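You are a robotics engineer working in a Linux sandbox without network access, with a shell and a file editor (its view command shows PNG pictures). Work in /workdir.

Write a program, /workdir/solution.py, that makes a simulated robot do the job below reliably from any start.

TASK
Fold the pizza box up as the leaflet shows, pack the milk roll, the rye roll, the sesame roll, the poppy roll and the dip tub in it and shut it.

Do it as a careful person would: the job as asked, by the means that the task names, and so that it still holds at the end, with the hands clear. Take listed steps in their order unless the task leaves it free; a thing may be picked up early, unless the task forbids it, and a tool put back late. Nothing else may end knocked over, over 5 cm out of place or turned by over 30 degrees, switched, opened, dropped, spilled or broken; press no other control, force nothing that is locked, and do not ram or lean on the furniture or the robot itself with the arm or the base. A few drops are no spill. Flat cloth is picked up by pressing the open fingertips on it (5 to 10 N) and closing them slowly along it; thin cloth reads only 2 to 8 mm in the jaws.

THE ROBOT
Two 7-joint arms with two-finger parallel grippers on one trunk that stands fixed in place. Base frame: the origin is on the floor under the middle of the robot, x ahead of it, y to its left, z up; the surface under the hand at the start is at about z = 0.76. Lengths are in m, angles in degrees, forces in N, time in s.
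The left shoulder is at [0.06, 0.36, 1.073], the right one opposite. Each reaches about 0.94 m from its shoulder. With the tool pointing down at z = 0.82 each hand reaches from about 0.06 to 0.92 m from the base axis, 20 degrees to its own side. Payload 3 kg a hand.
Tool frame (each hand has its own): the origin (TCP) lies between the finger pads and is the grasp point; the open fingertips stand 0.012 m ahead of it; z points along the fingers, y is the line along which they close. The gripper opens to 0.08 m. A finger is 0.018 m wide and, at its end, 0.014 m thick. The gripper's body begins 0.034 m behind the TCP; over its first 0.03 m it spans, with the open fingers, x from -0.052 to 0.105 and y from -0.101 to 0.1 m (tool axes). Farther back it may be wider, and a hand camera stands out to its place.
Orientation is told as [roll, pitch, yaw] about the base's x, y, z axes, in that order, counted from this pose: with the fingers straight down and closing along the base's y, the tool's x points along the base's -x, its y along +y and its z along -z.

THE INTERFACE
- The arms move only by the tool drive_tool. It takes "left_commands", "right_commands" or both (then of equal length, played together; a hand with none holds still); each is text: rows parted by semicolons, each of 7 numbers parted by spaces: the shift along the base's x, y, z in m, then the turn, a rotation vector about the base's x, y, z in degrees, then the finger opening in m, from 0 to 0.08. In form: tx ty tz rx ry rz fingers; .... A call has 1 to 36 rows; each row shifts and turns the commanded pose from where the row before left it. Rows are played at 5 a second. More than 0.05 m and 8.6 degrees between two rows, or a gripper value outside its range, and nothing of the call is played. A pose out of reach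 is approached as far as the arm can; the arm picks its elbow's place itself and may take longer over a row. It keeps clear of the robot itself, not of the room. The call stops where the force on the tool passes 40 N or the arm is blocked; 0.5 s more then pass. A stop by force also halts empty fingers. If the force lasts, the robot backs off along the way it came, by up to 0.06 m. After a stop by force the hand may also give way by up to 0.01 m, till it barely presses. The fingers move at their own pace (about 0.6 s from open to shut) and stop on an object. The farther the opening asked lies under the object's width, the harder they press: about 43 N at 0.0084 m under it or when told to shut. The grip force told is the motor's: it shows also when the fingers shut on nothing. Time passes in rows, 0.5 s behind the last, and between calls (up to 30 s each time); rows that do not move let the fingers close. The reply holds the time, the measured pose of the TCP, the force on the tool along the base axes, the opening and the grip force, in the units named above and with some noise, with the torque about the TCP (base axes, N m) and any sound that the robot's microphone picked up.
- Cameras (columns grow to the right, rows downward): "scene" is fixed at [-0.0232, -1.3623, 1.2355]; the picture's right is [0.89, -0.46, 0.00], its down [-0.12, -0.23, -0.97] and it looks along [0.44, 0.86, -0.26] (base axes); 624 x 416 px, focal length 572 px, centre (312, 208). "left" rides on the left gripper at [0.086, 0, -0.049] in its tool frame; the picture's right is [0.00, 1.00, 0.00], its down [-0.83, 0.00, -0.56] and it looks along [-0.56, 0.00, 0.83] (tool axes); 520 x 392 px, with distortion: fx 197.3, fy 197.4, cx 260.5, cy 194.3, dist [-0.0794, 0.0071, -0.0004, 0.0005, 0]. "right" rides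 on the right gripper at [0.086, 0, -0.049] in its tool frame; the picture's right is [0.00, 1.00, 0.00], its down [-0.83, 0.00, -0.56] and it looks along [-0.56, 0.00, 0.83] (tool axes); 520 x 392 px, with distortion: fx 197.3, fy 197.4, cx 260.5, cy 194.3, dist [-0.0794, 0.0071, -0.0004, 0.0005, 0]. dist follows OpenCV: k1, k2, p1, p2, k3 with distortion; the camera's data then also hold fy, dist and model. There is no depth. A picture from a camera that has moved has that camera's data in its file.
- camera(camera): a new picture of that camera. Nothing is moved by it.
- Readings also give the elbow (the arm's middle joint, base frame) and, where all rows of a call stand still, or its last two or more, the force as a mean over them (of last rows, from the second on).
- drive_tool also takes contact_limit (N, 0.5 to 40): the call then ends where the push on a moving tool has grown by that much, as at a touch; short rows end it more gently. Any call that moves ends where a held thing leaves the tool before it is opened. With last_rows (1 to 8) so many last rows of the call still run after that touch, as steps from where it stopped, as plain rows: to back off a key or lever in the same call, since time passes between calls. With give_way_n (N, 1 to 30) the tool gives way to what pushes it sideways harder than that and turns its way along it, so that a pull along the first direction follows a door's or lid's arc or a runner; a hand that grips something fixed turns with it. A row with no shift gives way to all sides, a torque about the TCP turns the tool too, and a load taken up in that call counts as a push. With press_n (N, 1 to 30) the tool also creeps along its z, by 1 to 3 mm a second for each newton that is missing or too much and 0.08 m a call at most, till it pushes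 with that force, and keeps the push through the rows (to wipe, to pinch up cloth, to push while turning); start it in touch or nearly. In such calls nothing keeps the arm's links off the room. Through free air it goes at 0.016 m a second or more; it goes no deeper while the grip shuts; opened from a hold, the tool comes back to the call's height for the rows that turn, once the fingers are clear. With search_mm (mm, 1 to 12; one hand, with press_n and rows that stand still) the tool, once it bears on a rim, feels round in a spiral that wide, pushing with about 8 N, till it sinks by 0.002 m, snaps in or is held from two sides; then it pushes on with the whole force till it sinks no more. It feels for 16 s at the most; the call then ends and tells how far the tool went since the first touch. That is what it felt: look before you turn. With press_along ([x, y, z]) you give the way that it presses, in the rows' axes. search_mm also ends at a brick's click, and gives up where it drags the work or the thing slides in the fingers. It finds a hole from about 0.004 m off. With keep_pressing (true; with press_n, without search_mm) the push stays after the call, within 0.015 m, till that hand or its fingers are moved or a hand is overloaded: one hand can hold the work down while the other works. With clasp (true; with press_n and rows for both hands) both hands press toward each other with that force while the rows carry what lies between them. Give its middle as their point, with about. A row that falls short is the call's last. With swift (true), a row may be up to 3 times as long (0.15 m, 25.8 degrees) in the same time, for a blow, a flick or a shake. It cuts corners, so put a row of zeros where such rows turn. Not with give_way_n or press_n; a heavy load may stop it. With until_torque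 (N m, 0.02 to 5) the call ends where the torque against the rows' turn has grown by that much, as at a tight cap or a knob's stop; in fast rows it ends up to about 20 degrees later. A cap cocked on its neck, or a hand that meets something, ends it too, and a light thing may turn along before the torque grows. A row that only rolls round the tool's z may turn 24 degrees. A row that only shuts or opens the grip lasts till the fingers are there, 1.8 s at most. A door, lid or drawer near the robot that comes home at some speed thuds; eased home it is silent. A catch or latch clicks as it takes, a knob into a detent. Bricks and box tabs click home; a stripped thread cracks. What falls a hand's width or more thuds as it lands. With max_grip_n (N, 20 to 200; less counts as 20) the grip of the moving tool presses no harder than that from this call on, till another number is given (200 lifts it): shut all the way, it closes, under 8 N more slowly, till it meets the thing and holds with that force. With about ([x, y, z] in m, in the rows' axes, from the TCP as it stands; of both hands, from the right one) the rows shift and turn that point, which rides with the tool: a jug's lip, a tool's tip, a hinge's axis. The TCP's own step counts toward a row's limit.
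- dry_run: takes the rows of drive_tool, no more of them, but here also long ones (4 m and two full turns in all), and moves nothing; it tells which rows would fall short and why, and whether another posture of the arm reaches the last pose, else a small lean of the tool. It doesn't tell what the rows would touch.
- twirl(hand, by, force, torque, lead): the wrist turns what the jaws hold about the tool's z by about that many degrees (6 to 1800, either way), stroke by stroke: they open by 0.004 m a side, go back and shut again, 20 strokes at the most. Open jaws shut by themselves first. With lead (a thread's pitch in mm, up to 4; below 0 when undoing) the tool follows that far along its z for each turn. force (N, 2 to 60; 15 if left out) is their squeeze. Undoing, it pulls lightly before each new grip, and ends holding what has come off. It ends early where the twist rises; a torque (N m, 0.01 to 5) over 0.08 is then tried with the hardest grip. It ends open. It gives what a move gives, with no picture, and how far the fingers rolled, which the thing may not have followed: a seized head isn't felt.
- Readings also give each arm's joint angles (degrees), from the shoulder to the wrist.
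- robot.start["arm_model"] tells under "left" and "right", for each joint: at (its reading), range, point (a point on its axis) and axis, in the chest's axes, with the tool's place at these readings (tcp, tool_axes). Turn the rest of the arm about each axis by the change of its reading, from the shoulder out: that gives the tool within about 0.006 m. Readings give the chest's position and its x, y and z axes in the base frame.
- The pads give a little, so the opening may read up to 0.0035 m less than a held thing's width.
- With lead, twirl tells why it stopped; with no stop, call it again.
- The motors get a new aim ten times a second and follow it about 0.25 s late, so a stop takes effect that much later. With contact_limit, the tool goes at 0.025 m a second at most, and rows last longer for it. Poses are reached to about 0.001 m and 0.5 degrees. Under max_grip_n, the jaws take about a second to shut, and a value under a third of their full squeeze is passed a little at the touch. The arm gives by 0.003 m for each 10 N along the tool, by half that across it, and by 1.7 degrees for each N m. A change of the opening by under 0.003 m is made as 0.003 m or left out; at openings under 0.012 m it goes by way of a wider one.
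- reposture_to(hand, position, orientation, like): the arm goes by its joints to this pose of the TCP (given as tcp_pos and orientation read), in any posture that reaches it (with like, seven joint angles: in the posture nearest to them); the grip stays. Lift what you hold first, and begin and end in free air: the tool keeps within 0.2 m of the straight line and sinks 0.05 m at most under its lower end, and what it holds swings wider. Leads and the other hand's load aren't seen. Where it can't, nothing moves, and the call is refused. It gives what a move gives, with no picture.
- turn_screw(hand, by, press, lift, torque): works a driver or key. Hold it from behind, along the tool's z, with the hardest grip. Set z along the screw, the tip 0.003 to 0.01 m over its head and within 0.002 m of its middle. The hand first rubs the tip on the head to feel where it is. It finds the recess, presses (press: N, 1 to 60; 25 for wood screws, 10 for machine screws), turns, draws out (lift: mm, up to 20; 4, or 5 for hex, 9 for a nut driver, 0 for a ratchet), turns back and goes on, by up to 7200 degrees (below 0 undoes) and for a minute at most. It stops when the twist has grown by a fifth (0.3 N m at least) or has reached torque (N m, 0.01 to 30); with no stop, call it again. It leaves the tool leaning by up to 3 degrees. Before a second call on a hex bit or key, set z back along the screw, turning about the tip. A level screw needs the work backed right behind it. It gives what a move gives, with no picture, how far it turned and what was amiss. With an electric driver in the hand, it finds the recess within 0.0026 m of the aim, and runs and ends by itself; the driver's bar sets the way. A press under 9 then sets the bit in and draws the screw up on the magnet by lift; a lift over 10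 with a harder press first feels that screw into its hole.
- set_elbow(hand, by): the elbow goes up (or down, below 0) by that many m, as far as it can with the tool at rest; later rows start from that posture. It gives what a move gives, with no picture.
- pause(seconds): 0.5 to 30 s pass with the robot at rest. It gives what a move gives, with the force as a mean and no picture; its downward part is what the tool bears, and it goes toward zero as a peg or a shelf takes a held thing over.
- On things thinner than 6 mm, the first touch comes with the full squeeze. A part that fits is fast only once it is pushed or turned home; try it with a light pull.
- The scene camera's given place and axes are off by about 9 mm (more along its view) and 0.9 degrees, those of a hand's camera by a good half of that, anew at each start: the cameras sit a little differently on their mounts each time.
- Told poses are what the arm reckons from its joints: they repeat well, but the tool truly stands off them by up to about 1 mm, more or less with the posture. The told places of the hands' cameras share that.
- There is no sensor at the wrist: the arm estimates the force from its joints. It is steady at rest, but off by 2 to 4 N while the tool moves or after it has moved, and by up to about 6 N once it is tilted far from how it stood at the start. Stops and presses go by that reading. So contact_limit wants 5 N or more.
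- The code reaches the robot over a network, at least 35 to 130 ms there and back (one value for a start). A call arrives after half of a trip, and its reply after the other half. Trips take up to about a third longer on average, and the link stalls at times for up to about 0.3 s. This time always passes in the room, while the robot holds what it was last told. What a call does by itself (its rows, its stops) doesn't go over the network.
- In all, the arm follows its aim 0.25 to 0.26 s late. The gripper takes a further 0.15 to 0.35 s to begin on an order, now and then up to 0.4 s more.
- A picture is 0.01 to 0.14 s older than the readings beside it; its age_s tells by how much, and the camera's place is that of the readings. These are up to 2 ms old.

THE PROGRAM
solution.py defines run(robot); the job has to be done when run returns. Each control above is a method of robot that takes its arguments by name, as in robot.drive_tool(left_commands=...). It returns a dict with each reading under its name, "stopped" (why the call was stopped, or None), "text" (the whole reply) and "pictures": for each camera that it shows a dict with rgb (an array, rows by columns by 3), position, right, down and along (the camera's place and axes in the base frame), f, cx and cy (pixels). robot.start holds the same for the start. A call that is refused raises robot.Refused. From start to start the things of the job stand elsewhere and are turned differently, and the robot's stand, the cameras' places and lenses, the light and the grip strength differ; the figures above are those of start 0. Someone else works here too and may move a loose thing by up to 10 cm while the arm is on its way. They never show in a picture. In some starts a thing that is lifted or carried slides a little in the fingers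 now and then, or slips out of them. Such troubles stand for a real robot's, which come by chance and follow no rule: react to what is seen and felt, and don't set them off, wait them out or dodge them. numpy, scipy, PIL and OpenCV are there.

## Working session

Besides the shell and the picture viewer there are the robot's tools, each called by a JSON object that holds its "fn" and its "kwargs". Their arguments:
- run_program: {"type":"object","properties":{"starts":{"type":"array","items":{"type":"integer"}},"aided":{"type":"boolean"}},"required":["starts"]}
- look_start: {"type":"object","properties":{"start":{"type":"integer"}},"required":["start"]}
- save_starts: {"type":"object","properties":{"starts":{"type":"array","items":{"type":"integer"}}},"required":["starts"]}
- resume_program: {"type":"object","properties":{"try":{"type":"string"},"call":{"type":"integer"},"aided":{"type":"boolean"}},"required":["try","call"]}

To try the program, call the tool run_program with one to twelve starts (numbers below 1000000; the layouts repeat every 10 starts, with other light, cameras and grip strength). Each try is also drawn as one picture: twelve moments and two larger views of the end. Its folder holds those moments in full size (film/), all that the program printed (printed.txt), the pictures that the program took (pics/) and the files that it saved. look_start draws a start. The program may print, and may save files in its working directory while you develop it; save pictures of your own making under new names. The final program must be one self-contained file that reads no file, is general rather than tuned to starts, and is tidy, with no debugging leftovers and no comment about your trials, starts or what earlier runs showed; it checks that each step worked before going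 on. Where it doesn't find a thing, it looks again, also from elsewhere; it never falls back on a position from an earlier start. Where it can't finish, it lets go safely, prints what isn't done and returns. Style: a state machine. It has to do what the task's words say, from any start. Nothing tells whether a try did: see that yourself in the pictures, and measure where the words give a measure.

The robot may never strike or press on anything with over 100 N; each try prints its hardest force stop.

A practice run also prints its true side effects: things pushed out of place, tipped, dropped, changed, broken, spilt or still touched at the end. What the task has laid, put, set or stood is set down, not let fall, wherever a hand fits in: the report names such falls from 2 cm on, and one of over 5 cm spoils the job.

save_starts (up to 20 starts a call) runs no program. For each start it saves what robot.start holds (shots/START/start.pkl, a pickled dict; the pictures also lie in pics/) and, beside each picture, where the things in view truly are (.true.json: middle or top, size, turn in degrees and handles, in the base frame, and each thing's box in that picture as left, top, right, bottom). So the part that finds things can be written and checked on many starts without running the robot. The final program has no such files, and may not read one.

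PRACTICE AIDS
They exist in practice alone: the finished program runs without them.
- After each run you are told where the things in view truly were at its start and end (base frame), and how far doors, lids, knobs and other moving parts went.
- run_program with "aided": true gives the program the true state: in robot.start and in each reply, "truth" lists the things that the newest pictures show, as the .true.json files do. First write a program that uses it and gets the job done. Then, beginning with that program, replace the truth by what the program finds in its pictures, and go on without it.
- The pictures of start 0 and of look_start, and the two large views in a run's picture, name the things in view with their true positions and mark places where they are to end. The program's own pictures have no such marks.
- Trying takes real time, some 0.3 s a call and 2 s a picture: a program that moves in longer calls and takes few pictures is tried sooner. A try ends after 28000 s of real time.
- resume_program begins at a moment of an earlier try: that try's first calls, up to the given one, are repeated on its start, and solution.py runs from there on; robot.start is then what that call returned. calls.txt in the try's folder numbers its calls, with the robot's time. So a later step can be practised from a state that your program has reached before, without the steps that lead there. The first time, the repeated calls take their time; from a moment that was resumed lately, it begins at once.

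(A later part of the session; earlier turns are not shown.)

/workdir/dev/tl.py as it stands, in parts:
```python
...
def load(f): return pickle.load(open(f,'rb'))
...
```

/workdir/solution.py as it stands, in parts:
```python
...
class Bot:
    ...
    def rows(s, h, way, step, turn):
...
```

```bash
cd /workdir; cat > dev/lib1.py <<'E'
import pickle
import numpy as np, cv2
from scipy.spatial.transform import Rotation as Rot

L, R_ = 'left', 'right'
R0 = np.diag([-1.0, 1.0, -1.0])
V = lambda *a: np.array(a, float)
sin = lambda a: np.sin(np.radians(a))
cos = lambda a: np.cos(np.radians(a))
def rpy(r, p, y): return Rot.from_euler('xyz', [r, p, y], degrees=True).as_matrix() @ R0
def rot(axis, deg):
    a = np.array(axis, float); return Rot.from_rotvec(a / np.linalg.norm(a) * np.radians(deg)).as_matrix()

class Frame:
    def __init__(s, x, y, th, z=0.76): s.o = V(x, y, z); s.th = th; s.M = rot((0, 0, 1), th)
    def p(s, v): return s.o + s.M @ np.array(v, float)
    def inv(s, p): return s.M.T @ (np.array(p) - s.o)
    def __repr__(s): return '(%.4f, %.4f, %.1f)' % (s.o[0], s.o[1], s.th)
    def pose(s, at, yaw, lx=0, ly=0, w=None, on=(0, 0, 0)):
        """the point `on` (tool axes, from the middle of the fingertips) lies at `at`; the hand's top leans lx toward +x, ly toward +y"""
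        yaw_ = s.th + yaw
        lean = s.M @ rot((1, 0, 0), -ly) @ rot((0, 1, 0), lx) @ s.M.T
        R = lean @ rpy(0, 0, yaw_)
        return Pose(s.p(at) - R @ (V(*on) + V(0, 0, 0.012)), lean, yaw_, w)

class Pose:
    def __init__(s, p, lean, yaw, w): s.p, s.lean, s.yaw, s.w = np.array(p, float), lean, yaw, w
    @property
    def R(s): return s.lean @ rpy(0, 0, s.yaw)
    def moved(s, d, w=None): return Pose(s.p + np.array(d), s.lean, s.yaw, s.w if w is None else w)
    def toward(s, o, t):
        rv = Rot.from_matrix(o.lean @ s.lean.T).as_rotvec()
        return Pose(s.p + (o.p - s.p) * t, Rot.from_rotvec(rv * t).as_matrix() @ s.lean, s.yaw + (o.yaw - s.yaw) * t, o.w)

class Bot:
    def __init__(s, robot):
        s.r = robot; s.last = robot.start if 'left_tcp_pos' in robot.start else robot.pause(seconds=0.5)
        s.cmd = {}
        for h in (L, R_):
            w = min(0.08, s.last[h + '_gripper_width'])
            s.cmd[h] = s.measured(h, 0.0 if w < 0.002 else w)
    def measured(s, h, w=None):
        R = rpy(*s.last[h + '_orientation']); z = -R[:, 2]; ax = np.cross((0, 0, 1), z); n = np.linalg.norm(ax)
        lean = rot(ax, np.degrees(np.arctan2(n, z[2]))) if n > 1e-9 else np.eye(3)
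        Q = lean.T @ R @ R0; yaw = np.degrees(np.arctan2(Q[1, 0], Q[0, 0]))
        mid = -90 if h == L else 80
        return Pose(s.last[h + '_tcp_pos'], lean, (yaw - mid + 180) % 360 - 180 + mid, s.cmd[h].w if w is None else w)
    def sync(s, h): s.cmd[h] = s.measured(h)
    def force(s, h): return np.array(s.last[h + '_contact_force'])
    def move(s, ways, step=0.04, turn=8, **kw):
        """ways: list of {hand: Pose}"""
        hands = sorted({h for way in ways for h in way}); rows = {h: [] for h in hands}
        for way in ways:
            a = {h: s.cmd[h] for h in hands}; b = {h: way.get(h, a[h]) for h in hands}; n = 1
            for h in hands:
                if b[h].w is None: b[h] = b[h].moved(0, a[h].w)
                ang = abs(b[h].yaw - a[h].yaw) + np.degrees(Rot.from_matrix(b[h].lean @ a[h].lean.T).magnitude())
                n = max(n, int(np.ceil(max(np.linalg.norm(b[h].p - a[h].p) / step, ang / turn) - 1e-6)))
            for h in hands:
                for i in range(1, n + 1):
                    q = a[h].toward(b[h], i / n); c = s.cmd[h]
                    rows[h].append([*(q.p - c.p), *Rot.from_matrix(q.R @ c.R.T).as_rotvec(degrees=True), q.w]); s.cmd[h] = q
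        for i in range(0, len(rows[hands[0]]), 36):
            s.last = s.r.drive_tool(**{h + '_commands': '; '.join(' '.join('%.5f' % x for x in r) for r in v[i:i + 36]) for h, v in rows.items()}, **kw)
            if s.last['stopped']:
                if 'contact_limit' not in kw: print('STOPPED', s.last['stopped'][:130])
                for h in hands: s.sync(h)
                return False
        for h in hands:
            e = np.linalg.norm(s.measured(h).p - s.cmd[h].p)
            if e > 0.008 and 'press_n' not in kw: print('OFF', h, round(e * 1000), s.last[h + '_joint angles'], s.force(h), [l[:200] for l in s.last['text'].split('\n') if 'short' in l or 'clear' in l or 'reach' in l])
        for l in s.last['text'].split('\n'):
            if 'ound' in l or 'hear' in l: print('SOUND', l[:150])
        return True
    def go(s, h, *poses, **kw): return s.move([{h: q} for q in poses], **kw)
    def up(s, h, z, w=None):
        c = s.cmd[h]; return c.moved((0, 0, max(0, z - c.p[2])), w)
    def over(s, h, pose, z=0.88, **kw):
        """travel at height z to above the pose, and come down to it"""
        top = pose.moved((0, 0, max(0, z - pose.p[2])))
        return s.go(h, s.up(h, z), top, pose, **kw)
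    def hold(s, h, pose, n=22):
        s.over(h, pose.moved((0, 0, 0.012))); s.go(h, pose.moved((0, 0, 0.002)), step=0.004)
        s.go(h, *[s.cmd[h]] * 4, press_n=n, keep_pressing=True)
    def release(s, h, dz=0.02):
        s.sync(h); s.go(h, s.cmd[h].moved((0, 0, dz)), step=0.01); s.sync(h)

def truth(r): return {t['name'].replace('pizza box ', ''): t for t in r.get('truth', [])}
PIV = {'right side': (-.0915, 0), 'left side': (.0915, 0), 'front wall': (0, .0965), 'back wall': (0, -.0965)}
def look(b, tag='', cams=('scene',)):
    T = {}
    for c in cams: T.update(truth(b.r.camera(camera=c)))
    t = T['pizza box']; th = (t['yaw'] % 360) - 180
    A = [(0, 0)] + [PIV[k] for k in PIV if k in T]; B = [t['centre'][:2]] + [T[k]['pivot'][:2] for k in PIV if k in T]
    A, B = np.array(A, float), np.array(B); a, c = A - A.mean(0), B - B.mean(0)
    if len(A) > 2: th = 0.4 * th + 0.6 * np.degrees(np.arctan2((a[:, 0] * c[:, 1] - a[:, 1] * c[:, 0]).sum(), (a * c).sum()))
    o = B.mean(0) - rot((0, 0, 1), th)[:2, :2] @ A.mean(0); F = Frame(o[0], o[1], th)
    b.ang = {**getattr(b, 'ang', {}), **{k: t['now'] for k, t in T.items() if 'now' in t}}
    short = lambda k: ''.join(x[0] for x in k.split()) if ' ' in k else k
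    print(tag, 't%.0f' % b.last['time_s'], F, 'tilt', t['tilt'], ' '.join('%s=%.0f' % (short(k), t['now']) for k, t in T.items() if 'now' in t and abs(t['now']) > 1.5), 'FL', np.round(b.force(L)).astype(int), 'FR', np.round(b.force(R_)).astype(int))
    return F
def joints(b): print('  J', b.last['left_joint angles'], b.last['right_joint angles'])
E
cat > dev/steps1.py <<'E'

HX, WALL = 0.0915, 0.053
def under(F, y, hinge_x, length, a, lean=45, up=0.014):
    """left finger, leaning toward the robot, under a panel that rises from hinge_x toward -x"""
    d = V(-cos(a), 0, sin(a)); n = V(-sin(a), 0, -cos(a))
    edge = V(hinge_x, y, 0.0015) + length * d + 0.0015 * n
    at = edge - up * (V(-sin(lean), 0, cos(lean)) if a < 90 - lean else d)
    return F.pose(at, -180, lx=-lean, w=0.0, on=(0.009, 0, 0))
def place(b, F, edge):
    W = Frame(edge + 0.07, F.o[1], 0)
    b.move([{L: Frame(0.42, 0.12, 0).pose((0, 0, 0.25), -180, w=0.0), R_: F.pose((0.165, -0.075, 0.2), 180, w=0.08)}])
    b.go(R_, F.pose((0.165, -0.075, 0.01), 180)); b.go(R_, F.pose((0.165, -0.075, 0.001), 180), step=0.003)
    b.go(R_, F.pose((0.1535, -0.075, 0.001), 180), W.pose((0.1535, -0.075, 0.001), 180), step=0.006)
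    b.go(R_, W.pose((0.16, -0.075, 0.002), 180), W.pose((0.16, -0.075, 0.03), 180), step=0.01)
    return look(b, 'placed')
def sides(b, F):
    b.hold(R_, F.pose((HX + 0.028, -0.035, 0.003), 180, lx=8, w=0.08))
    Y = 0.065
    u = lambda a: under(F, Y, HX, 2 * HX + WALL, a)
    b.over(L, u(0).moved(F.M @ V(-0.025, 0, 0))); b.go(L, u(0).moved(F.M @ V(-0.004, 0, 0)), step=0.01); joints(b)
    b.go(L, *[u(a) for a in np.linspace(0, 62, 16)]); look(b, 'tilted'); joints(b)
    b.go(L, *[u(a) for a in np.linspace(62, 30, 6)])
    b.release(R_); b.go(R_, b.cmd[R_].moved(F.M @ V(0.02, 0, 0.05)))
    b.go(L, *[u(a) for a in np.linspace(30, 0, 12)], u(0).moved(F.M @ V(-0.005, 0, 0)))
    F = look(b, 'down')
    b.hold(R_, F.pose((0.035, -0.04, 0.003), 180, w=0.08))
    u = lambda a: under(F, Y, -HX, WALL, a, up=0.014 - 0.006 * min(1, a / 90))
    b.go(L, *[u(a) for a in np.linspace(0, 136, 24)]); look(b, 'near over'); joints(b)
    b.go(L, *[u(a) for a in np.linspace(136, 55, 8)])
    b.go(L, b.up(L, 0.9), F.pose((-0.15, 0.15, 0.14), -180, w=0.08))
    b.release(R_); b.go(R_, b.up(R_, 0.88), F.pose((0.165, -0.06, 0.11), 180, lx=15, w=0.0))
    F = look(b, 'near done')
    b.hold(L, F.pose((-0.035, 0.04, 0.003), 0, w=0.08))
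    def far(a, lean=15):
        d = V(cos(a), 0, sin(a)); n = V(sin(a), 0, -cos(a)); edge = V(HX, -0.06, 0.0015) + WALL * d + 0.0015 * n
        at = edge - 0.012 * (V(sin(lean), 0, cos(lean)) if a < 90 - lean else d)
        return F.pose(at, 180, lx=lean, w=0.0, on=(-0.009, 0, 0))
    a0 = b.ang['left side']
    b.go(R_, far(a0).moved(F.M @ V(0.012, 0, 0)))
    b.go(R_, *[far(a) for a in np.linspace(a0, 137, 20)]); look(b, 'far over'); joints(b)
    b.go(R_, *[far(a) for a in np.linspace(137, 55, 8)]); b.go(R_, b.up(R_, 0.88))
    return look(b, 'far done')
def ear(b, F, h, s, e, a, yaw, top=137):
    n_in = V(-s * sin(a), 0, cos(a)); t = 0.032
    hinge = V(s * (HX + t * cos(a)), e * 0.093, 0.0015 + t * sin(a)); R = rpy(0, 0, yaw)
    def at(c):
        u = cos(c) * V(0, e, 0) + sin(c) * n_in; m = -sin(c) * V(0, e, 0) + cos(c) * n_in
        off = 0.0015 + 0.009 * abs(m @ R[:, 0]) + 0.014 * abs(m @ R[:, 1]) + max(0, m[2]) * 0.022
        return F.pose(hinge + 0.036 * u - off * m, yaw, w=0.0)
    b.over(h, at(-18))
    b.go(h, *[at(c) for c in np.linspace(-10, top, 22)]); look(b, 'ear over', ('scene', h))
    b.go(h, *[at(c) for c in np.linspace(top, 55, 8)], b.up(h, 0.88).moved(at(55).p - b.cmd[h].p) if 0 else at(55)); b.go(h, b.up(h, 0.88))
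def ears(b, F):
    b.release(L); b.hold(L, F.pose((0, 0.112, 0.003), 0, w=0.08))
    ear(b, F, R_, 1, -1, b.ang['left side'], 90); ear(b, F, R_, -1, -1, b.ang['right side'], 90)
    b.release(L); b.go(L, b.up(L, 0.88), F.pose((-0.05, 0.17, 0.12), -90, w=0.0))
    F = look(b, 'back ears')
    b.hold(R_, F.pose((0, -0.112, 0.003), 180, w=0.08))
    ear(b, F, L, 1, 1, b.ang['left side'], -90); ear(b, F, L, -1, 1, b.ang['right side'], -90)
    return look(b, 'front ears', ('scene', L))
E
cat > dev/r1.py <<'E'

def run(robot):
    b = Bot(robot)
    F = look(b, 'start')
    F = place(b, F, 0.40)
    F = sides(b, F)
    F = ears(b, F)
E
cat dev/lib1.py dev/steps1.py dev/r1.py > solution.py
```

```text
(no output)
```

{"fn": "run_program", "kwargs": {"starts": [7], "aided": true}}

```text
start 7: the program ran to its end; ended at 137 s after 74 calls; force stops 1, the hardest at 40 N; side effects: roll box back is still touched; picture: runs/021_start7/film.png
truly, at the start (base frame, m): pizza box middle [0.586, -0.151, 0.761], turned -171.0 degrees; milk roll middle [0.487, 0.222, 0.782], turned -90.0 degrees; pizza box inside top [0.586, -0.153, 0.763], turned -171.0 degrees; rye roll middle [0.487, 0.138, 0.781], turned -65.0 degrees; sesame roll middle [0.573, 0.222, 0.781], turned -40.0 degrees; poppy roll middle [0.573, 0.138, 0.781], turned -15.0 degrees; dip tub middle [0.667, 0.129, 0.773], turned -85.0 degrees; pizza box right side middle [0.47, -0.171, 0.761], turned to 0.0 degrees (shut 90.0, open 0.0); pizza box right back ear middle [0.49, -0.291, 0.761], turned to 0.0 degrees (shut 90.0, open 0.0); pizza box back wall middle [0.606, -0.273, 0.761], turned to -0.0 degrees (shut 90.0, open 0.0); bread board middle [0.53, 0.18, 0.764], turned -90.0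 degrees; pizza box right front ear middle [0.45, -0.05, 0.761], turned to -0.0 degrees (shut 90.0, open 0.0); pizza box front wall middle [0.566, -0.03, 0.761], turned to -0.0 degrees (shut 90.0, open 0.0); pizza box left side middle [0.703, -0.132, 0.761], turned to 0.0 degrees (shut 90.0, open 0.0); pizza box wall top middle [0.561, 0.0, 0.761], turned to -0.0 degrees (shut 90.0, open 0.0); pizza box left back ear middle [0.723, -0.253, 0.761], turned to 0.0 degrees (shut 90.0, open 0.0)
truly, at the end (base frame, m): pizza box middle [0.517, -0.196, 0.761], turned 170.0 degrees; pizza box inside top [0.516, -0.198, 0.763], turned 170.0 degrees; rye roll middle [0.487, 0.138, 0.781], turned -65.0 degrees; dip tub middle [0.667, 0.129, 0.773], turned -85.0 degrees; pizza box back wall middle [0.494, -0.317, 0.762], turned to 0.4 degrees (shut 90.0, open 0.0); pizza box right back ear middle [0.42, -0.286, 0.797], turned to 64.7 degrees (shut 90.0, open 0.0); pizza box left back ear middle [0.577, -0.312, 0.798], turned to 69.7 degrees (shut 90.0, open 0.0); pizza box right front ear middle [0.438, -0.057, 0.786], turned to 1.4 degrees (shut 90.0, open 0.0); pizza box right side middle [0.416, -0.177, 0.786], turned to 65.4 degrees (shut 90.0, open 0.0); pizza box left side middle [0.62, -0.215, 0.785], turned to 60.3 degrees (shut 90.0, open 0.0); pizza box lid middle [0.473, -0.433, 0.762], turned to -0.4 degrees (shut 90.0, open 0.0); pizza box right lid wing middle [0.366, -0.417, 0.762], turned to -0.0 degrees (shut 90.0, open 0.0); pizza box wall top middle [0.544, -0.045, 0.762], turned to -0.1 degrees (shut 90.0, open 0.0); pizza box front wall middle [0.539, -0.075, 0.762], turned to 0.0 degrees (shut 90.0, open 0.0); pizza box inner wall middle [0.55, -0.016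, 0.762], turned to 0.1 degrees (shut 90.0, open 0.0); pizza box left front ear middle [0.614, -0.11, 0.798], turned to 71.9 degrees (shut 90.0, open 0.0)
truly, parts that move: pizza box right side turns from 90 (shut) to 0 (open) degrees: 0 at the start, 0 to 128.7 on the way, 65.4 at the end; pizza box right back ear turns from 90 (shut) to 0 (open) degrees: 0 at the start, -2.8 to 137.3 on the way, 64.7 at the end; pizza box back wall turns from 90 (shut) to 0 (open) degrees: -0 at the start, -0 to 21.6 on the way, 0.4 at the end; pizza box right front ear turns from 90 (shut) to 0 (open) degrees: -0 at the start, -0 to 1.4 on the way, 1.4 at the end; pizza box front wall turns from 90 (shut) to 0 (open) degrees: -0 at the start, -0 to 0.1 on the way, 0 at the end; pizza box left side turns from 90 (shut) to 0 (open) degrees: 0 at the start, -0.1 to 132.9 on the way, 60.3 at the end; pizza box wall top turns from 90 (shut) to 0 (open) degrees: -0 at the start, -0.1 to -0 on the way, -0.1 at the end; pizza box left back ear turns from 90 (shut) to 0 (open) degrees: 0 at the start, -1.3 to 136.5 on the way, 69.7 at the end
start t0 (0.5860, -0.1512, 9.3) tilt 0  FL [0 0 0] FR [0 0 0]
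placed t15 (0.4709, -0.1552, 1.2) tilt 0  FL [0 0 1] FR [ 0  1 -2]
  J [46.1, 36.1, 22.6, 127.6, -97.3, 52.6, -28.3] [3.7, 34.7, 13.3, 117.6, -9.7, 36.1, -157.9]
tilted t30 (0.5180, -0.1538, 1.1) tilt 60 ls=50 rs=6 bw=22 FL [-3  0 -2] FR [-4 -1 22]
  J [33.2, 11.9, 22.9, 127.5, -76.9, 41.4, -62.8] [3.5, 34.6, 13.5, 117.0, -9.5, 37.2, -158.0]
OFF right 10 [3.2, 33.2, 13.9, 118.0, -9.5, 37.8, -157.8] [-1.1 -0.3 -2.8] []
down t37 (0.4804, -0.1554, 0.2) tilt 0 ls=23 bw=3 FL [ 2 -1  1] FR [-2  0 -1]
near over t47 (0.4844, -0.1532, -0.7) tilt 0 rs=129 bw=2 ls=23 rbe=-3 FL [-4 -1  6] FR [-1 -1 21]
  J [39.6, 31.5, 19.4, 124.7, -98.5, 45.3, -38.2] [5.3, 25.7, 11.8, 137.6, -17.3, 17.5, -147.1]
OFF right 11 [3.8, 23.9, 13.4, 138.6, -16.6, 18.9, -148.4] [-0.8  0.4 -2.3] []
near done t54 (0.4838, -0.1534, -0.7) tilt 0 ls=23 rs=65 bw=2 FL [0 1 1] FR [-2  1  0]
far over t70 (0.4838, -0.1554, -1.0) tilt 0 ls=133 rs=65 FL [-5  4 22] FR [ 1 -1  2]
  J [46.3, 38.4, 4.2, 111.0, -5.4, 30.7, 53.2] [-26.7, 36.9, 41.6, 120.8, -27.5, 48.8, -145.6]
far done t73 (0.4844, -0.1554, -0.9) tilt 0 rs=65 ls=68 FL [-5  4 22] FR [-1  0 -1]
OFF left 11 [46.2, 36.9, 4.2, 111.9, -5.3, 31.3, 53.2] [-1.2  0.1 -0.8] []
ear over t88 (0.4846, -0.1556, -0.9) tilt 0 lbe=136 ls=70 rs=65 FL [-6  3 21] FR [-2 -1  0]
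ear over t100 (0.4854, -0.1556, -0.9) tilt 0 rbe=137 rs=65 ls=62 FL [-6  4 22] FR [ 1 -3  0]
OFF left 10 [39.8, 33.6, 3.3, 118.0, -3.8, 28.4, 45.5] [-2.1 -1.2 -1.2] []
back ears t108 (0.4846, -0.1556, -1.0) tilt 0 rbe=71 rs=59 lid=-2 FL [ 0 -1  0] FR [0 0 0]
ear over t122 (0.4854, -0.1556, -0.9) tilt 0 lfe=139 lbe=70 rbe=71 ls=67 rs=59 FL [0 1 2] FR [-6 -1 21]
STOPPED stopped in row 10 (left hand): the force on the tool passed its limit at 40 N (the readings are from after the stop); the commande
ear over t134 (0.5156, -0.1960, -10.0) tilt 0 rbe=65 lbe=70 rs=71 ls=60 lfe=72 FL [0 3 2] FR [0 0 1]
front ears t137 (0.5168, -0.1958, -10.2) tilt 0 rbe=65 lbe=70 rs=65 ls=60 lfe=72 FL [-1 -1  1] FR [-1  0 -1]
```

```bash
cd /workdir; tail -14 runs/021_start7/calls.txt; python3 -c "
import pickle,cv2,numpy as np
ims=[pickle.load(open(f'runs/004_start6/hand{k}.pkl','rb'))[0]['rgb'][...,::-1] for k in range(5)]
ims.append(ims[0]*0)
cv2.imwrite('tmp/a.png',np.vstack([np.hstack(ims[:3]),np.hstack(ims[3:])]))"; sed -n '/^def run/,$p' runs/004_start6/solution.py
```

```text
61 117.0 s drive_tool
62 122.1 s drive_tool
63 122.2 s camera
64 122.3 s camera
65 124.7 s drive_tool
66 125.7 s drive_tool
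67 128.5 s drive_tool
68 133.5 s drive_tool
69 133.6 s camera
70 133.7 s camera
71 136.1 s drive_tool
72 137.1 s drive_tool
73 137.2 s camera
74 137.3 s camera
def run(robot):
    b = Bot(robot)
    # left camera looks level along -y at the right hand
    RL = rot((1, 0, 0), -46) @ rpy(0, 0, -90)
    b.go('right', V(0.5, -0.25, 1.0), rpy(0, 0, 0), 0.0)
    b.go('left', V(0.5, -0.05, 1.04), RL, 0.08)
    print(b.last['text'])
    for k, (yaw, w) in enumerate(((0, 0.0), (90, 0.0), (90, 0.08), (-45, 0.0), (-90, 0.0))):
        b.go('right', V(0.5, -0.25, 1.0), rpy(0, 0, yaw), w)
        b.go('right'); print(b.last['right_orientation'], b.last['right_tcp_pos'], b.last['right_gripper_width'])
        b.pic('left', 'hand%d' % k)
        b.pic('scene', 'shand%d' % k)
```

View /workdir/runs/021_start7/film.png

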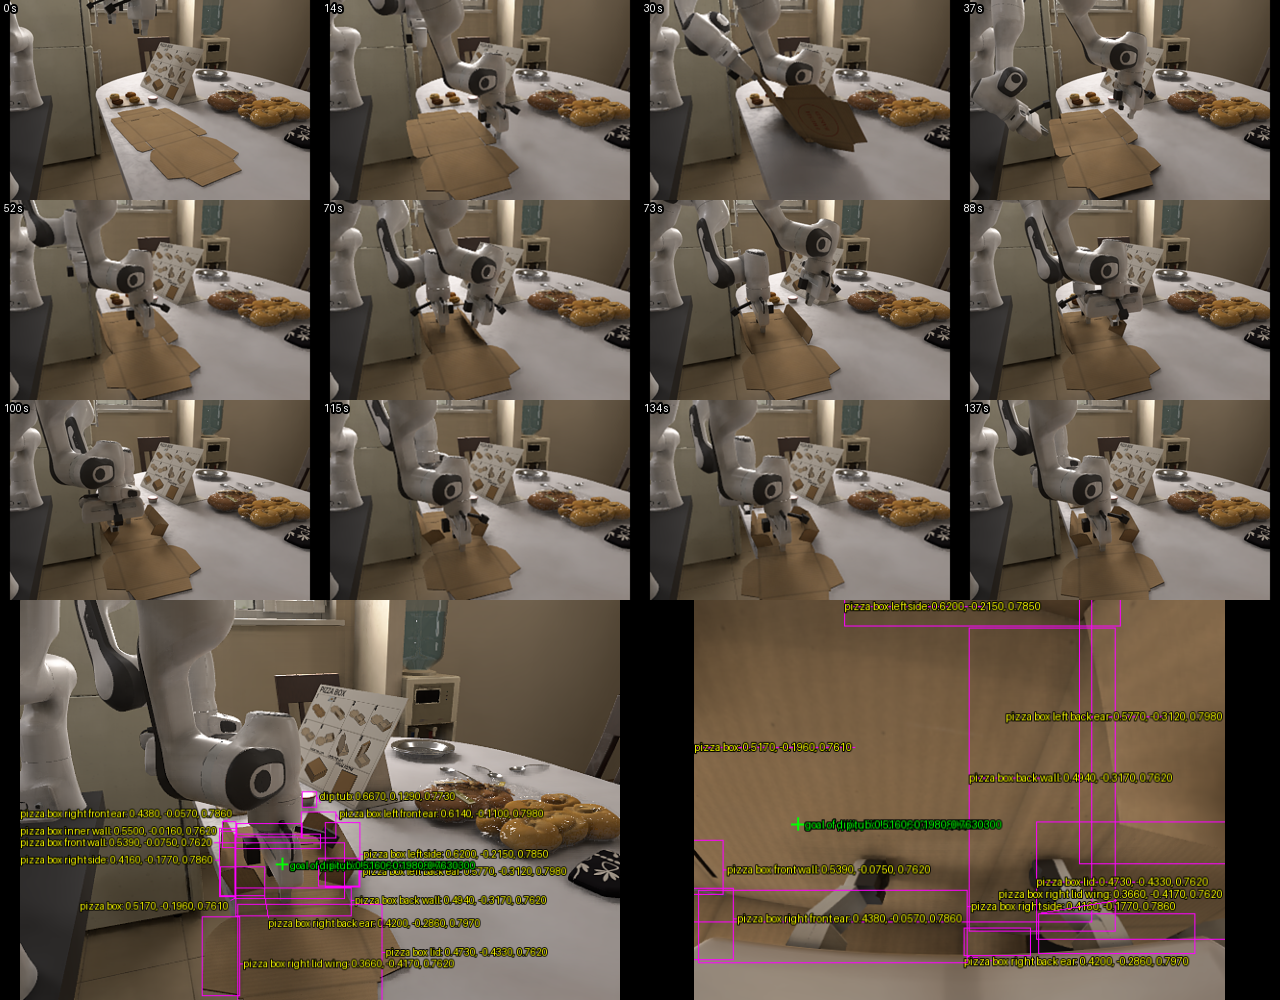

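View /workdir/tmp/a.png

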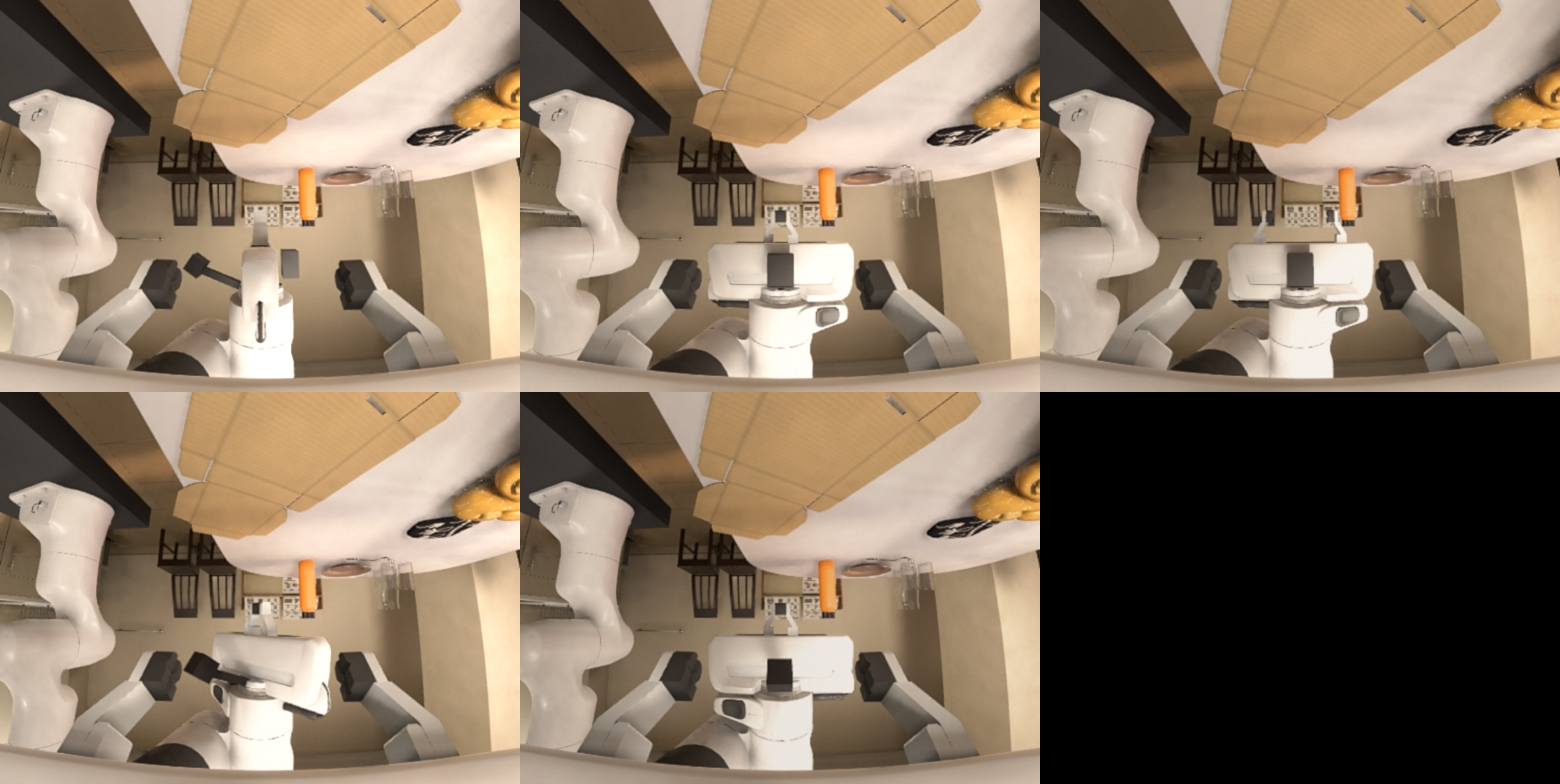

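```bash
cd /workdir; cat > dev/model.py <<'E'

# panel: parent, hinge point (along, across the parent), direction away from the hinge, outline (away from, along the hinge)
def _sym(*pts): return list(pts) + [(u, -v) for u, v in pts[::-1]]
CARD = 0.003
PANELS = {}
for s, side in ((-1, 'right'), (1, 'left')):
    PANELS[side + ' side'] = ('base', (0, s * 0.0915), (0, s), _sym((0, 0.093), (0.053, 0.093)))
    for e, end in ((1, 'front'), (-1, 'back')):
        g = -s * e
        PANELS[f'{side} {end} ear'] = (side + ' side', (0, g * 0.093), (0, g), [(u, -g * v) for u, v in ((0, 0.002), (0.058, 0.002), (0.058, 0.040), (0.046, 0.0515), (0, 0.0515))])
PANELS['front wall'] = ('base', (0.0965, 0), (1, 0), _sym((0, 0.089), (0.054, 0.089)))
PANELS['wall top'] = ('front wall', (0.054, 0), (1, 0), _sym((0, 0.089), (0.007, 0.089)))
PANELS['inner wall'] = ('wall top', (0.007, 0), (1, 0), _sym((0, 0.089), (0.0525, 0.089)))
PANELS['back wall'] = ('base', (-0.0965, 0), (-1, 0), _sym((0, 0.089), (0.053, 0.089)))
PANELS['lid'] = ('back wall', (0.053, 0), (1, 0), _sym((0, 0.088), (0.1835, 0.088)))
PANELS['lid flap'] = ('lid', (0.1835, 0), (1, 0), _sym((0, 0.086), (0.046, 0.072)))
for s, side in ((-1, 'right'), (1, 'left')):
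    PANELS[side + ' lid wing'] = ('lid', (0, -s * 0.088), (0, -s), [(u, s * v) for u, v in ((0, 0.004), (0.02, 0.013), (0.036, 0.034), (0.045, 0.065), (0.045, 0.165), (0, 0.18))])

class Panel:
    """o: hinge point; u: away from the hinge; v: along the hinge; n: normal of the inner face"""
    def __init__(s, o, u, v, n, outline): s.o, s.u, s.v, s.n, s.outline = o, u, v, n, np.array(outline, float)
    def at(s, u, v=0, n=0): return s.o + u * s.u + v * s.v + n * s.n
    def covers(s, X):
        q = np.stack([(X - s.o) @ s.u, (X - s.o) @ s.v], -1); a = s.outline; d = np.roll(a, -1, 0) - a
        c = d[:, 0] * (q[:, None, 1] - a[:, 1]) - d[:, 1] * (q[:, None, 0] - a[:, 0])
        return (c >= 0).all(1) | (c <= 0).all(1)
def panels(ang):
    P = {'base': Panel(V(0, 0, CARD / 2), V(0, 1, 0), V(1, 0, 0), V(0, 0, 1), _sym((-0.0965, 0.0915), (0.0965, 0.0915)))}
    for k, (parent, (a, c), (du, dv), outline) in PANELS.items():
        q = P[parent]; t = ang.get(k, 0.0); u = du * q.u + dv * q.v; v = du * q.v - dv * q.u
        P[k] = Panel(q.at(a, c), cos(t) * u + sin(t) * q.n, v, cos(t) * q.n - sin(t) * u, outline)
    return P
def finger_points(w=0.0, sides=(-1, 1)):
    """points on the fingers' surface, in tool axes from the middle of the fingertips"""
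    out = []
    for d in np.linspace(0, 0.046, 47):
        x = np.interp(d, (0, 0.046), (0.009, 0.0105)); y = np.interp(d, (0, 0.036), (0.014, 0.0264))
        for g in sides:
            out += [(a * x, g * (w / 2 + c * y), -d) for a, c in ((-1, 0), (0, 0), (1, 0), (-1, .5), (1, .5), (-1, 1), (-.5, 1), (0, 1), (.5, 1), (1, 1))]
    return np.array(out)
SHUT = finger_points()
def against(F, panel, at, yaw, lx=0, ly=0, gap=0.0, w=0.0, pts=SHUT):
    """fingertips at `at`, moved along the panel's normal till the fingers touch its outer face"""
    R = Frame(0, 0, 0).pose((0, 0, 0), yaw, lx, ly).R; X = at + pts @ R.T; inside = panel.covers(X)
    depth = ((X[inside] if inside.any() else X) - panel.o) @ panel.n
    return F.pose(at - (depth.max() + CARD / 2 + gap) * panel.n, yaw, lx, ly, w)
E
cat > dev/steps2.py <<'E'

def ear(b, F, h, name, yaw, top=137):
    def at(c, gap=0.0):
        p = panels({**b.ang, name: c})[name]
        return against(F, p, p.at(0.038, 0.032 * np.sign(p.outline[:, 1].sum())), yaw, gap=gap)
    b.over(h, at(0, 0.008))
    b.go(h, *[at(c) for c in np.linspace(0, top, 22)]); look(b, 'ear over', ('scene', h))
    b.go(h, *[at(c) for c in np.linspace(top, 60, 8)]); b.go(h, b.up(h, 0.88))
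def front_up(b, F, top=95):
    def at(a, gap=0.0):
        p = panels({'front wall': a, 'wall top': 0.1 * a, 'inner wall': 0.1 * a})['inner wall']
        return against(F, p, p.at(0.02, -0.075), -180, lx=-45, gap=gap)
    b.over(L, at(0, 0.005).moved(F.M @ V(-0.035, 0, 0))); b.go(L, at(0, 0.003), step=0.01); joints(b)
    for a0, a1 in ((0, 30), (30, 60), (60, 80), (80, top)):
        b.go(L, *[at(a) for a in np.linspace(a0, a1, 6)]); look(b, 'front %d' % a1, ('scene', L))
    b.go(L, *[at(a) for a in np.linspace(top, 35, 6)]); b.go(L, b.cmd[L].moved(F.M @ V(-0.04, 0, 0.02)), b.up(L, 0.95))
    return look(b, 'front rel', ('scene', L))
E
cat > dev/r2.py <<'E'

def run(robot):
    b = Bot(robot)
    F = look(b, 'start', ('scene', L, R_))
    ear(b, F, L, 'right front ear', -90)
    F = look(b, 'ears', ('scene', L))
    b.go(L, b.up(L, 0.92))
    b.release(R_); b.hold(R_, F.pose((0, -0.08, 0.003), 180, w=0.08))
    F = front_up(b, F)
E
cat dev/lib1.py dev/model.py dev/steps2.py dev/r2.py > solution.py; python3 - <<'E'
exec(open('/workdir/solution.py').read())
P=panels({})
for k,p in P.items():
    X=np.array([p.at(*q) for q in p.outline]); print(k,np.round(X.min(0),4)[:2],np.round(X.max(0),4)[:2])
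E
```

```text
base [-0.0915 -0.0965] [0.0915 0.0965]
right side [-0.1445 -0.093 ] [-0.0915  0.093 ]
right front ear [-0.143  0.093] [-0.0935  0.151 ]
right back ear [-0.143 -0.151] [-0.0935 -0.093 ]
left side [ 0.0915 -0.093 ] [0.1445 0.093 ]
left front ear [0.0935 0.093 ] [0.143 0.151]
left back ear [ 0.0935 -0.151 ] [ 0.143 -0.093]
front wall [-0.089   0.0965] [0.089  0.1505]
wall top [-0.089   0.1505] [0.089  0.1575]
inner wall [-0.089   0.1575] [0.089 0.21 ]
back wall [-0.089  -0.1495] [ 0.089  -0.0965]
lid [-0.088 -0.333] [ 0.088  -0.1495]
lid flap [-0.086 -0.379] [ 0.086 -0.333]
right lid wing [-0.133  -0.3295] [-0.088  -0.1535]
left lid wing [ 0.088  -0.3295] [ 0.133  -0.1535]
```

```bash
cd /workdir; python3 - <<'E'
s=open('dev/steps1.py').read()
s=s.replace("edge + 0.07","edge + 0.052").replace("np.linspace(0, 136, 24)","np.linspace(0, 143, 24)").replace("np.linspace(136, 55, 8)","np.linspace(143, 55, 8)").replace("137, 20","141, 20").replace("np.linspace(137, 55, 8)","np.linspace(141, 55, 8)")
s=s[:s.index("def ear(")]+'''def ears(b, F):
    b.release(L); b.hold(L, F.pose((0, 0.112, 0.003), 0, w=0.08))
    ear(b, F, R_, 'left back ear', 90); ear(b, F, R_, 'right back ear', 90)
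    b.release(L); b.go(L, b.up(L, 0.88), F.pose((-0.05, 0.17, 0.12), -90, w=0.0))
    F = look(b, 'back ears')
    b.hold(R_, F.pose((0, -0.1, 0.003), 180, w=0.08))
    ear(b, F, L, 'left front ear', -90); ear(b, F, L, 'right front ear', -90)
    return look(b, 'front ears', ('scene', L))
'''
open('dev/steps1.py','w').write(s)
s=open('dev/lib1.py').read()
s=s.replace("        s.sync(h); s.go(h, s.cmd[h].moved((0, 0, dz)), step=0.01); s.sync(h)","        s.sync(h); s.go(h, s.cmd[h].moved((0, 0, dz + 0.008)), step=0.01, quiet=True); s.sync(h)").replace("turn=8, **kw):\n        \"\"\"ways","turn=8, quiet=False, **kw):\n        \"\"\"ways").replace("if e > 0.008 and","if e > 0.008 and not quiet and")
open('dev/lib1.py','w').write(s)
E
cat > dev/r1.py <<'E'

def run(robot):
    b = Bot(robot)
    F = look(b, 'start')
    F = place(b, F, 0.40)
    F = sides(b, F)
    F = ears(b, F)
    b.go(L, b.up(L, 0.92))
    F = front_up(b, F)
E
cat dev/lib1.py dev/model.py dev/steps1.py dev/steps2.py dev/r1.py > solution.py
```

```text
(no output)
```

{"fn": "run_program", "kwargs": {"starts": [7], "aided": true}}

```text
start 7: the program ran to its end; ended at 156 s after 93 calls; force stops 0; side effects: roll box is still touched; roll box back is still touched; roll box lid is still touched; picture: runs/022_start7/film.png
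truly, at the start (base frame, m): pizza box middle [0.586, -0.151, 0.761], turned -171.0 degrees; milk roll middle [0.487, 0.222, 0.782], turned -90.0 degrees; pizza box inside top [0.586, -0.153, 0.763], turned -171.0 degrees; rye roll middle [0.487, 0.138, 0.781], turned -65.0 degrees; sesame roll middle [0.573, 0.222, 0.781], turned -40.0 degrees; poppy roll middle [0.573, 0.138, 0.781], turned -15.0 degrees; dip tub middle [0.667, 0.129, 0.773], turned -85.0 degrees; pizza box right side middle [0.47, -0.171, 0.761], turned to 0.0 degrees (shut 90.0, open 0.0); pizza box right back ear middle [0.49, -0.291, 0.761], turned to 0.0 degrees (shut 90.0, open 0.0); pizza box back wall middle [0.606, -0.273, 0.761], turned to -0.0 degrees (shut 90.0, open 0.0); bread board middle [0.53, 0.18, 0.764], turned -90.0 degrees; pizza box right front ear middle [0.45, -0.05, 0.761], turned to -0.0 degrees (shut 90.0, open 0.0); pizza box front wall middle [0.566, -0.03, 0.761], turned to -0.0 degrees (shut 90.0, open 0.0); pizza box left side middle [0.703, -0.132, 0.761], turned to 0.0 degrees (shut 90.0, open 0.0); pizza box wall top middle [0.561, 0.0, 0.761], turned to -0.0 degrees (shut 90.0, open 0.0); pizza box left back ear middle [0.723, -0.253, 0.761], turned to 0.0 degrees (shut 90.0, open 0.0)
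truly, at the end (base frame, m): pizza box middle [0.468, -0.155, 0.761], turned 178.0 degrees; milk roll middle [0.487, 0.222, 0.782], turned -90.0 degrees; pizza box inside top [0.468, -0.157, 0.763], turned 178.0 degrees; rye roll middle [0.487, 0.138, 0.781], turned -65.0 degrees; sesame roll middle [0.573, 0.222, 0.781], turned -40.0 degrees; poppy roll middle [0.573, 0.138, 0.781], turned -15.0 degrees; dip tub middle [0.667, 0.129, 0.773], turned -85.0 degrees; pizza box back wall middle [0.464, -0.279, 0.761], turned to 0.0 degrees (shut 90.0, open 0.0); pizza box left back ear middle [0.544, -0.261, 0.798], turned to 70.4 degrees (shut 90.0, open 0.0); pizza box right back ear middle [0.387, -0.256, 0.797], turned to 70.8 degrees (shut 90.0, open 0.0); pizza box lid middle [0.461, -0.397, 0.761], turned to 0.0 degrees (shut 90.0, open 0.0); pizza box left side middle [0.572, -0.159, 0.785], turned to 63.5 degrees (shut 90.0, open 0.0); pizza box right side middle [0.366, -0.152, 0.786], turned to 64.9 degrees (shut 90.0, open 0.0); pizza box inner wall middle [0.473, 0.0, 0.824], turned to 1.4 degrees (shut 90.0, open 0.0); pizza box right front ear middle [0.394, -0.051, 0.797], turned to 72.1 degrees (shut 90.0, open 0.0); pizza box wall top middle [0.473, -0.019, 0.802], turned to 1.3 degrees (shut 90.0, open 0.0)
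truly, parts that move: pizza box right side turns from 90 (shut) to 0 (open) degrees: 0 at the start, 0 to 134.7 on the way, 64.9 at the end; pizza box right back ear turns from 90 (shut) to 0 (open) degrees: 0 at the start, -3 to 137.2 on the way, 70.8 at the end; pizza box back wall turns from 90 (shut) to 0 (open) degrees: -0 at the start, -0 to 22.2 on the way, 0 at the end; pizza box right front ear turns from 90 (shut) to 0 (open) degrees: -0 at the start, -0.9 to 140.6 on the way, 72.1 at the end; pizza box front wall turns from 90 (shut) to 0 (open) degrees: -0 at the start, -0 to 97.1 on the way, 45.7 at the end; pizza box left side turns from 90 (shut) to 0 (open) degrees: 0 at the start, -0.1 to 135.6 on the way, 63.5 at the end; pizza box wall top turns from 90 (shut) to 0 (open) degrees: -0 at the start, -0.1 to 5.2 on the way, 1.3 at the end; pizza box left back ear turns from 90 (shut) to 0 (open) degrees: 0 at the start, -2.3 to 137.3 on the way, 70.4 at the end
start t0 (0.5860, -0.1512, 9.3) tilt 0  FL [0 0 0] FR [0 0 0]
placed t16 (0.4516, -0.1554, 0.9) tilt 0  FL [0 0 0] FR [-1  0 -2]
  J [46.0, 36.0, 24.8, 129.0, -97.1, 54.4, -27.0] [3.9, 32.4, 13.4, 122.0, -9.4, 33.7, -156.8]
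tilted t29 (0.4984, -0.1540, 1.0) tilt 59 ls=51 rs=6 bw=22 FL [-5  0 -2] FR [-4 -2 23]
  J [32.6, 10.4, 25.3, 129.5, -76.6, 42.2, -61.4] [3.8, 32.3, 13.6, 121.5, -9.2, 34.8, -156.8]
down t36 (0.4614, -0.1546, 0.2) tilt 0 ls=23 bw=3 FL [1 1 1] FR [-1  0 -2]
near over t46 (0.4652, -0.1530, -0.8) tilt 0 rs=135 ls=23 bw=2 rbe=-3 FL [-3  0  8] FR [-1  2 22]
  J [39.3, 31.4, 21.3, 126.1, -98.5, 47.0, -36.6] [5.9, 24.1, 11.8, 140.9, -17.7, 15.9, -145.8]
near done t54 (0.4648, -0.1534, -0.7) tilt 0 ls=23 rs=69 bw=2 FL [-1  0  0] FR [-2 -1  0]
far over t69 (0.4646, -0.1552, -0.9) tilt 0 ls=136 lbe=-2 rs=69 lfe=-2 FL [-5  5 23] FR [4 0 5]
  J [46.5, 36.9, 5.1, 114.1, -6.6, 29.2, 55.4] [-28.6, 35.3, 43.2, 125.0, -28.3, 46.6, -144.4]
far done t72 (0.4654, -0.1554, -0.9) tilt 0 rs=69 ls=69 FL [-4  4 22] FR [-2 -1 -1]
ear over t88 (0.4654, -0.1554, -0.9) tilt 0 lbe=137 ls=72 rs=69 FL [-5  5 23] FR [ 0 -2  0]
ear over t100 (0.4656, -0.1556, -1.0) tilt 0 rbe=137 rs=70 lbe=70 FL [-5  3 22] FR [ 0 -3  0]
back ears t108 (0.4654, -0.1554, -0.9) tilt 0 rbe=71 rs=63 lid=-2 FL [-1 -1  1] FR [ 0  0 -1]
ear over t122 (0.4654, -0.1554, -0.9) tilt 0 lfe=135 lbe=70 rbe=71 ls=72 rs=63 FL [-2  3  2] FR [-4  0 23]
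ear over t133 (0.4654, -0.1554, -0.9) tilt 0 rfe=140 rbe=71 lbe=70 rs=69 ls=64 lfe=70 FL [0 3 1] FR [-3  0 23]
front ears t137 (0.4654, -0.1554, -0.9) tilt 0 lbe=70 rbe=71 rfe=72 ls=64 rs=64 lfe=70 FL [-1 -1  1] FR [-3  0 22]
  J [32.9, 32.3, 18.6, 138.4, -119.5, 46.8, -20.3] [-28.7, 24.9, 33.5, 147.1, -50.7, 17.5, -127.4]
front 30 t146 (0.4678, -0.1546, -1.8) tilt 2 bw=2 rbe=71 lbe=70 rfe=72 iw=2 wt=3 fw=15 rs=77 ls=64 FL [-3  0 -4] FR [-1  0 23]
front 60 t148 (0.4686, -0.1553, -2.0) tilt 2 bw=2 rfe=72 rbe=71 lbe=70 iw=3 wt=4 fw=50 rs=69 FL [-2  2 -3] FR [ 1  1 21]
front 80 t150 (0.4686, -0.1553, -2.0) tilt 1 rfe=83 lbe=70 rbe=71 iw=4 wt=5 fw=77 rs=65 FL [-3  3 -3] FR [ 1 -2 23]
front 95 t152 (0.4681, -0.1553, -1.9) tilt 0 rfe=107 lbe=70 rbe=71 iw=3 wt=5 fw=97 rs=65 FL [ 0  5 -1] FR [ 2  1 23]
front rel t156 (0.4683, -0.1554, -1.8) tilt 0 lbe=70 rbe=71 ls=64 rs=65 rfe=72 FL [0 0 0] FR [ 2  0 21]
```

```bash
cd /workdir; cat >> dev/steps2.py <<'E'
ALL = ('scene', L, R_)
def roll(b, F, X=-0.02):
    def at(a, f, w, gap=0.0):
        p = panels({'front wall': a, 'wall top': f, 'inner wall': f})['inner wall']
        q = against(F, p, p.at(0.038, X) + V(0, w / 2 + 0.007, 0), -180, gap=gap, w=w, pts=finger_points(w, (1,)))
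        return q
    def jaws(f, slack):
        p = panels({'front wall': 91, 'wall top': f, 'inner wall': f})['inner wall']; c = p.at(0.04, X, -CARD / 2)
        w = min(0.08, 0.098 + slack - c[1])
        return F.pose(c + V(0, w / 2, 0), -180, w=w)
    b.over(L, at(b.ang['front wall'], 1, 0.065, 0.008), z=0.92)
    b.go(L, *[at(a, 4, 0.065) for a in np.linspace(45, 93, 8)]); look(b, 'up', ALL)
    for f0, f1 in ((4, 15), (15, 30), (30, 45)):
        b.go(L, *[at(93, f, 0.065) for f in np.linspace(f0, f1, 5)]); look(b, 'f%d' % f1, ALL)
    b.go(L, *[jaws(f, 0.016) for f in (48, 52, 56, 60)]); look(b, 'f60', ALL)
    b.go(L, *[jaws(60, s) for s in (0.012, 0.008, 0.004, 0, 0)]); look(b, 'f60 tight', ALL)
    for f0, f1 in ((60, 70), (70, 80), (80, 86), (86, 90)):
        b.go(L, *[jaws(f, 0) for f in np.linspace(f0, f1, 5)]); look(b, 'f%d w%.4f' % (f1, b.last['left_gripper_width']), ALL)
    b.go(L, *[b.cmd[L].moved(0, 0.0)] * 4); look(b, 'shut w%.4f' % b.last['left_gripper_width'], ALL)
    b.go(L, *[b.cmd[L].moved(0, 0.04)] * 4); look(b, 'open', ALL)
    b.go(L, b.up(L, 0.92)); return look(b, 'away', ALL)
E
cat > dev/r2.py <<'E'

def run(robot):
    b = Bot(robot)
    F = look(b, 'start', ('scene', L, R_)); b.ang.setdefault('front wall', 46)
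    b.release(R_); b.hold(R_, F.pose((0.005, -0.115, 0.003), 180, w=0.08))
    F = roll(b, F)
E
cat dev/lib1.py dev/model.py dev/steps2.py dev/r2.py > solution.py; tail -3 runs/022_start7/calls.txt
```

```text
91 155.8 s drive_tool
92 155.9 s camera
93 156.0 s camera
```

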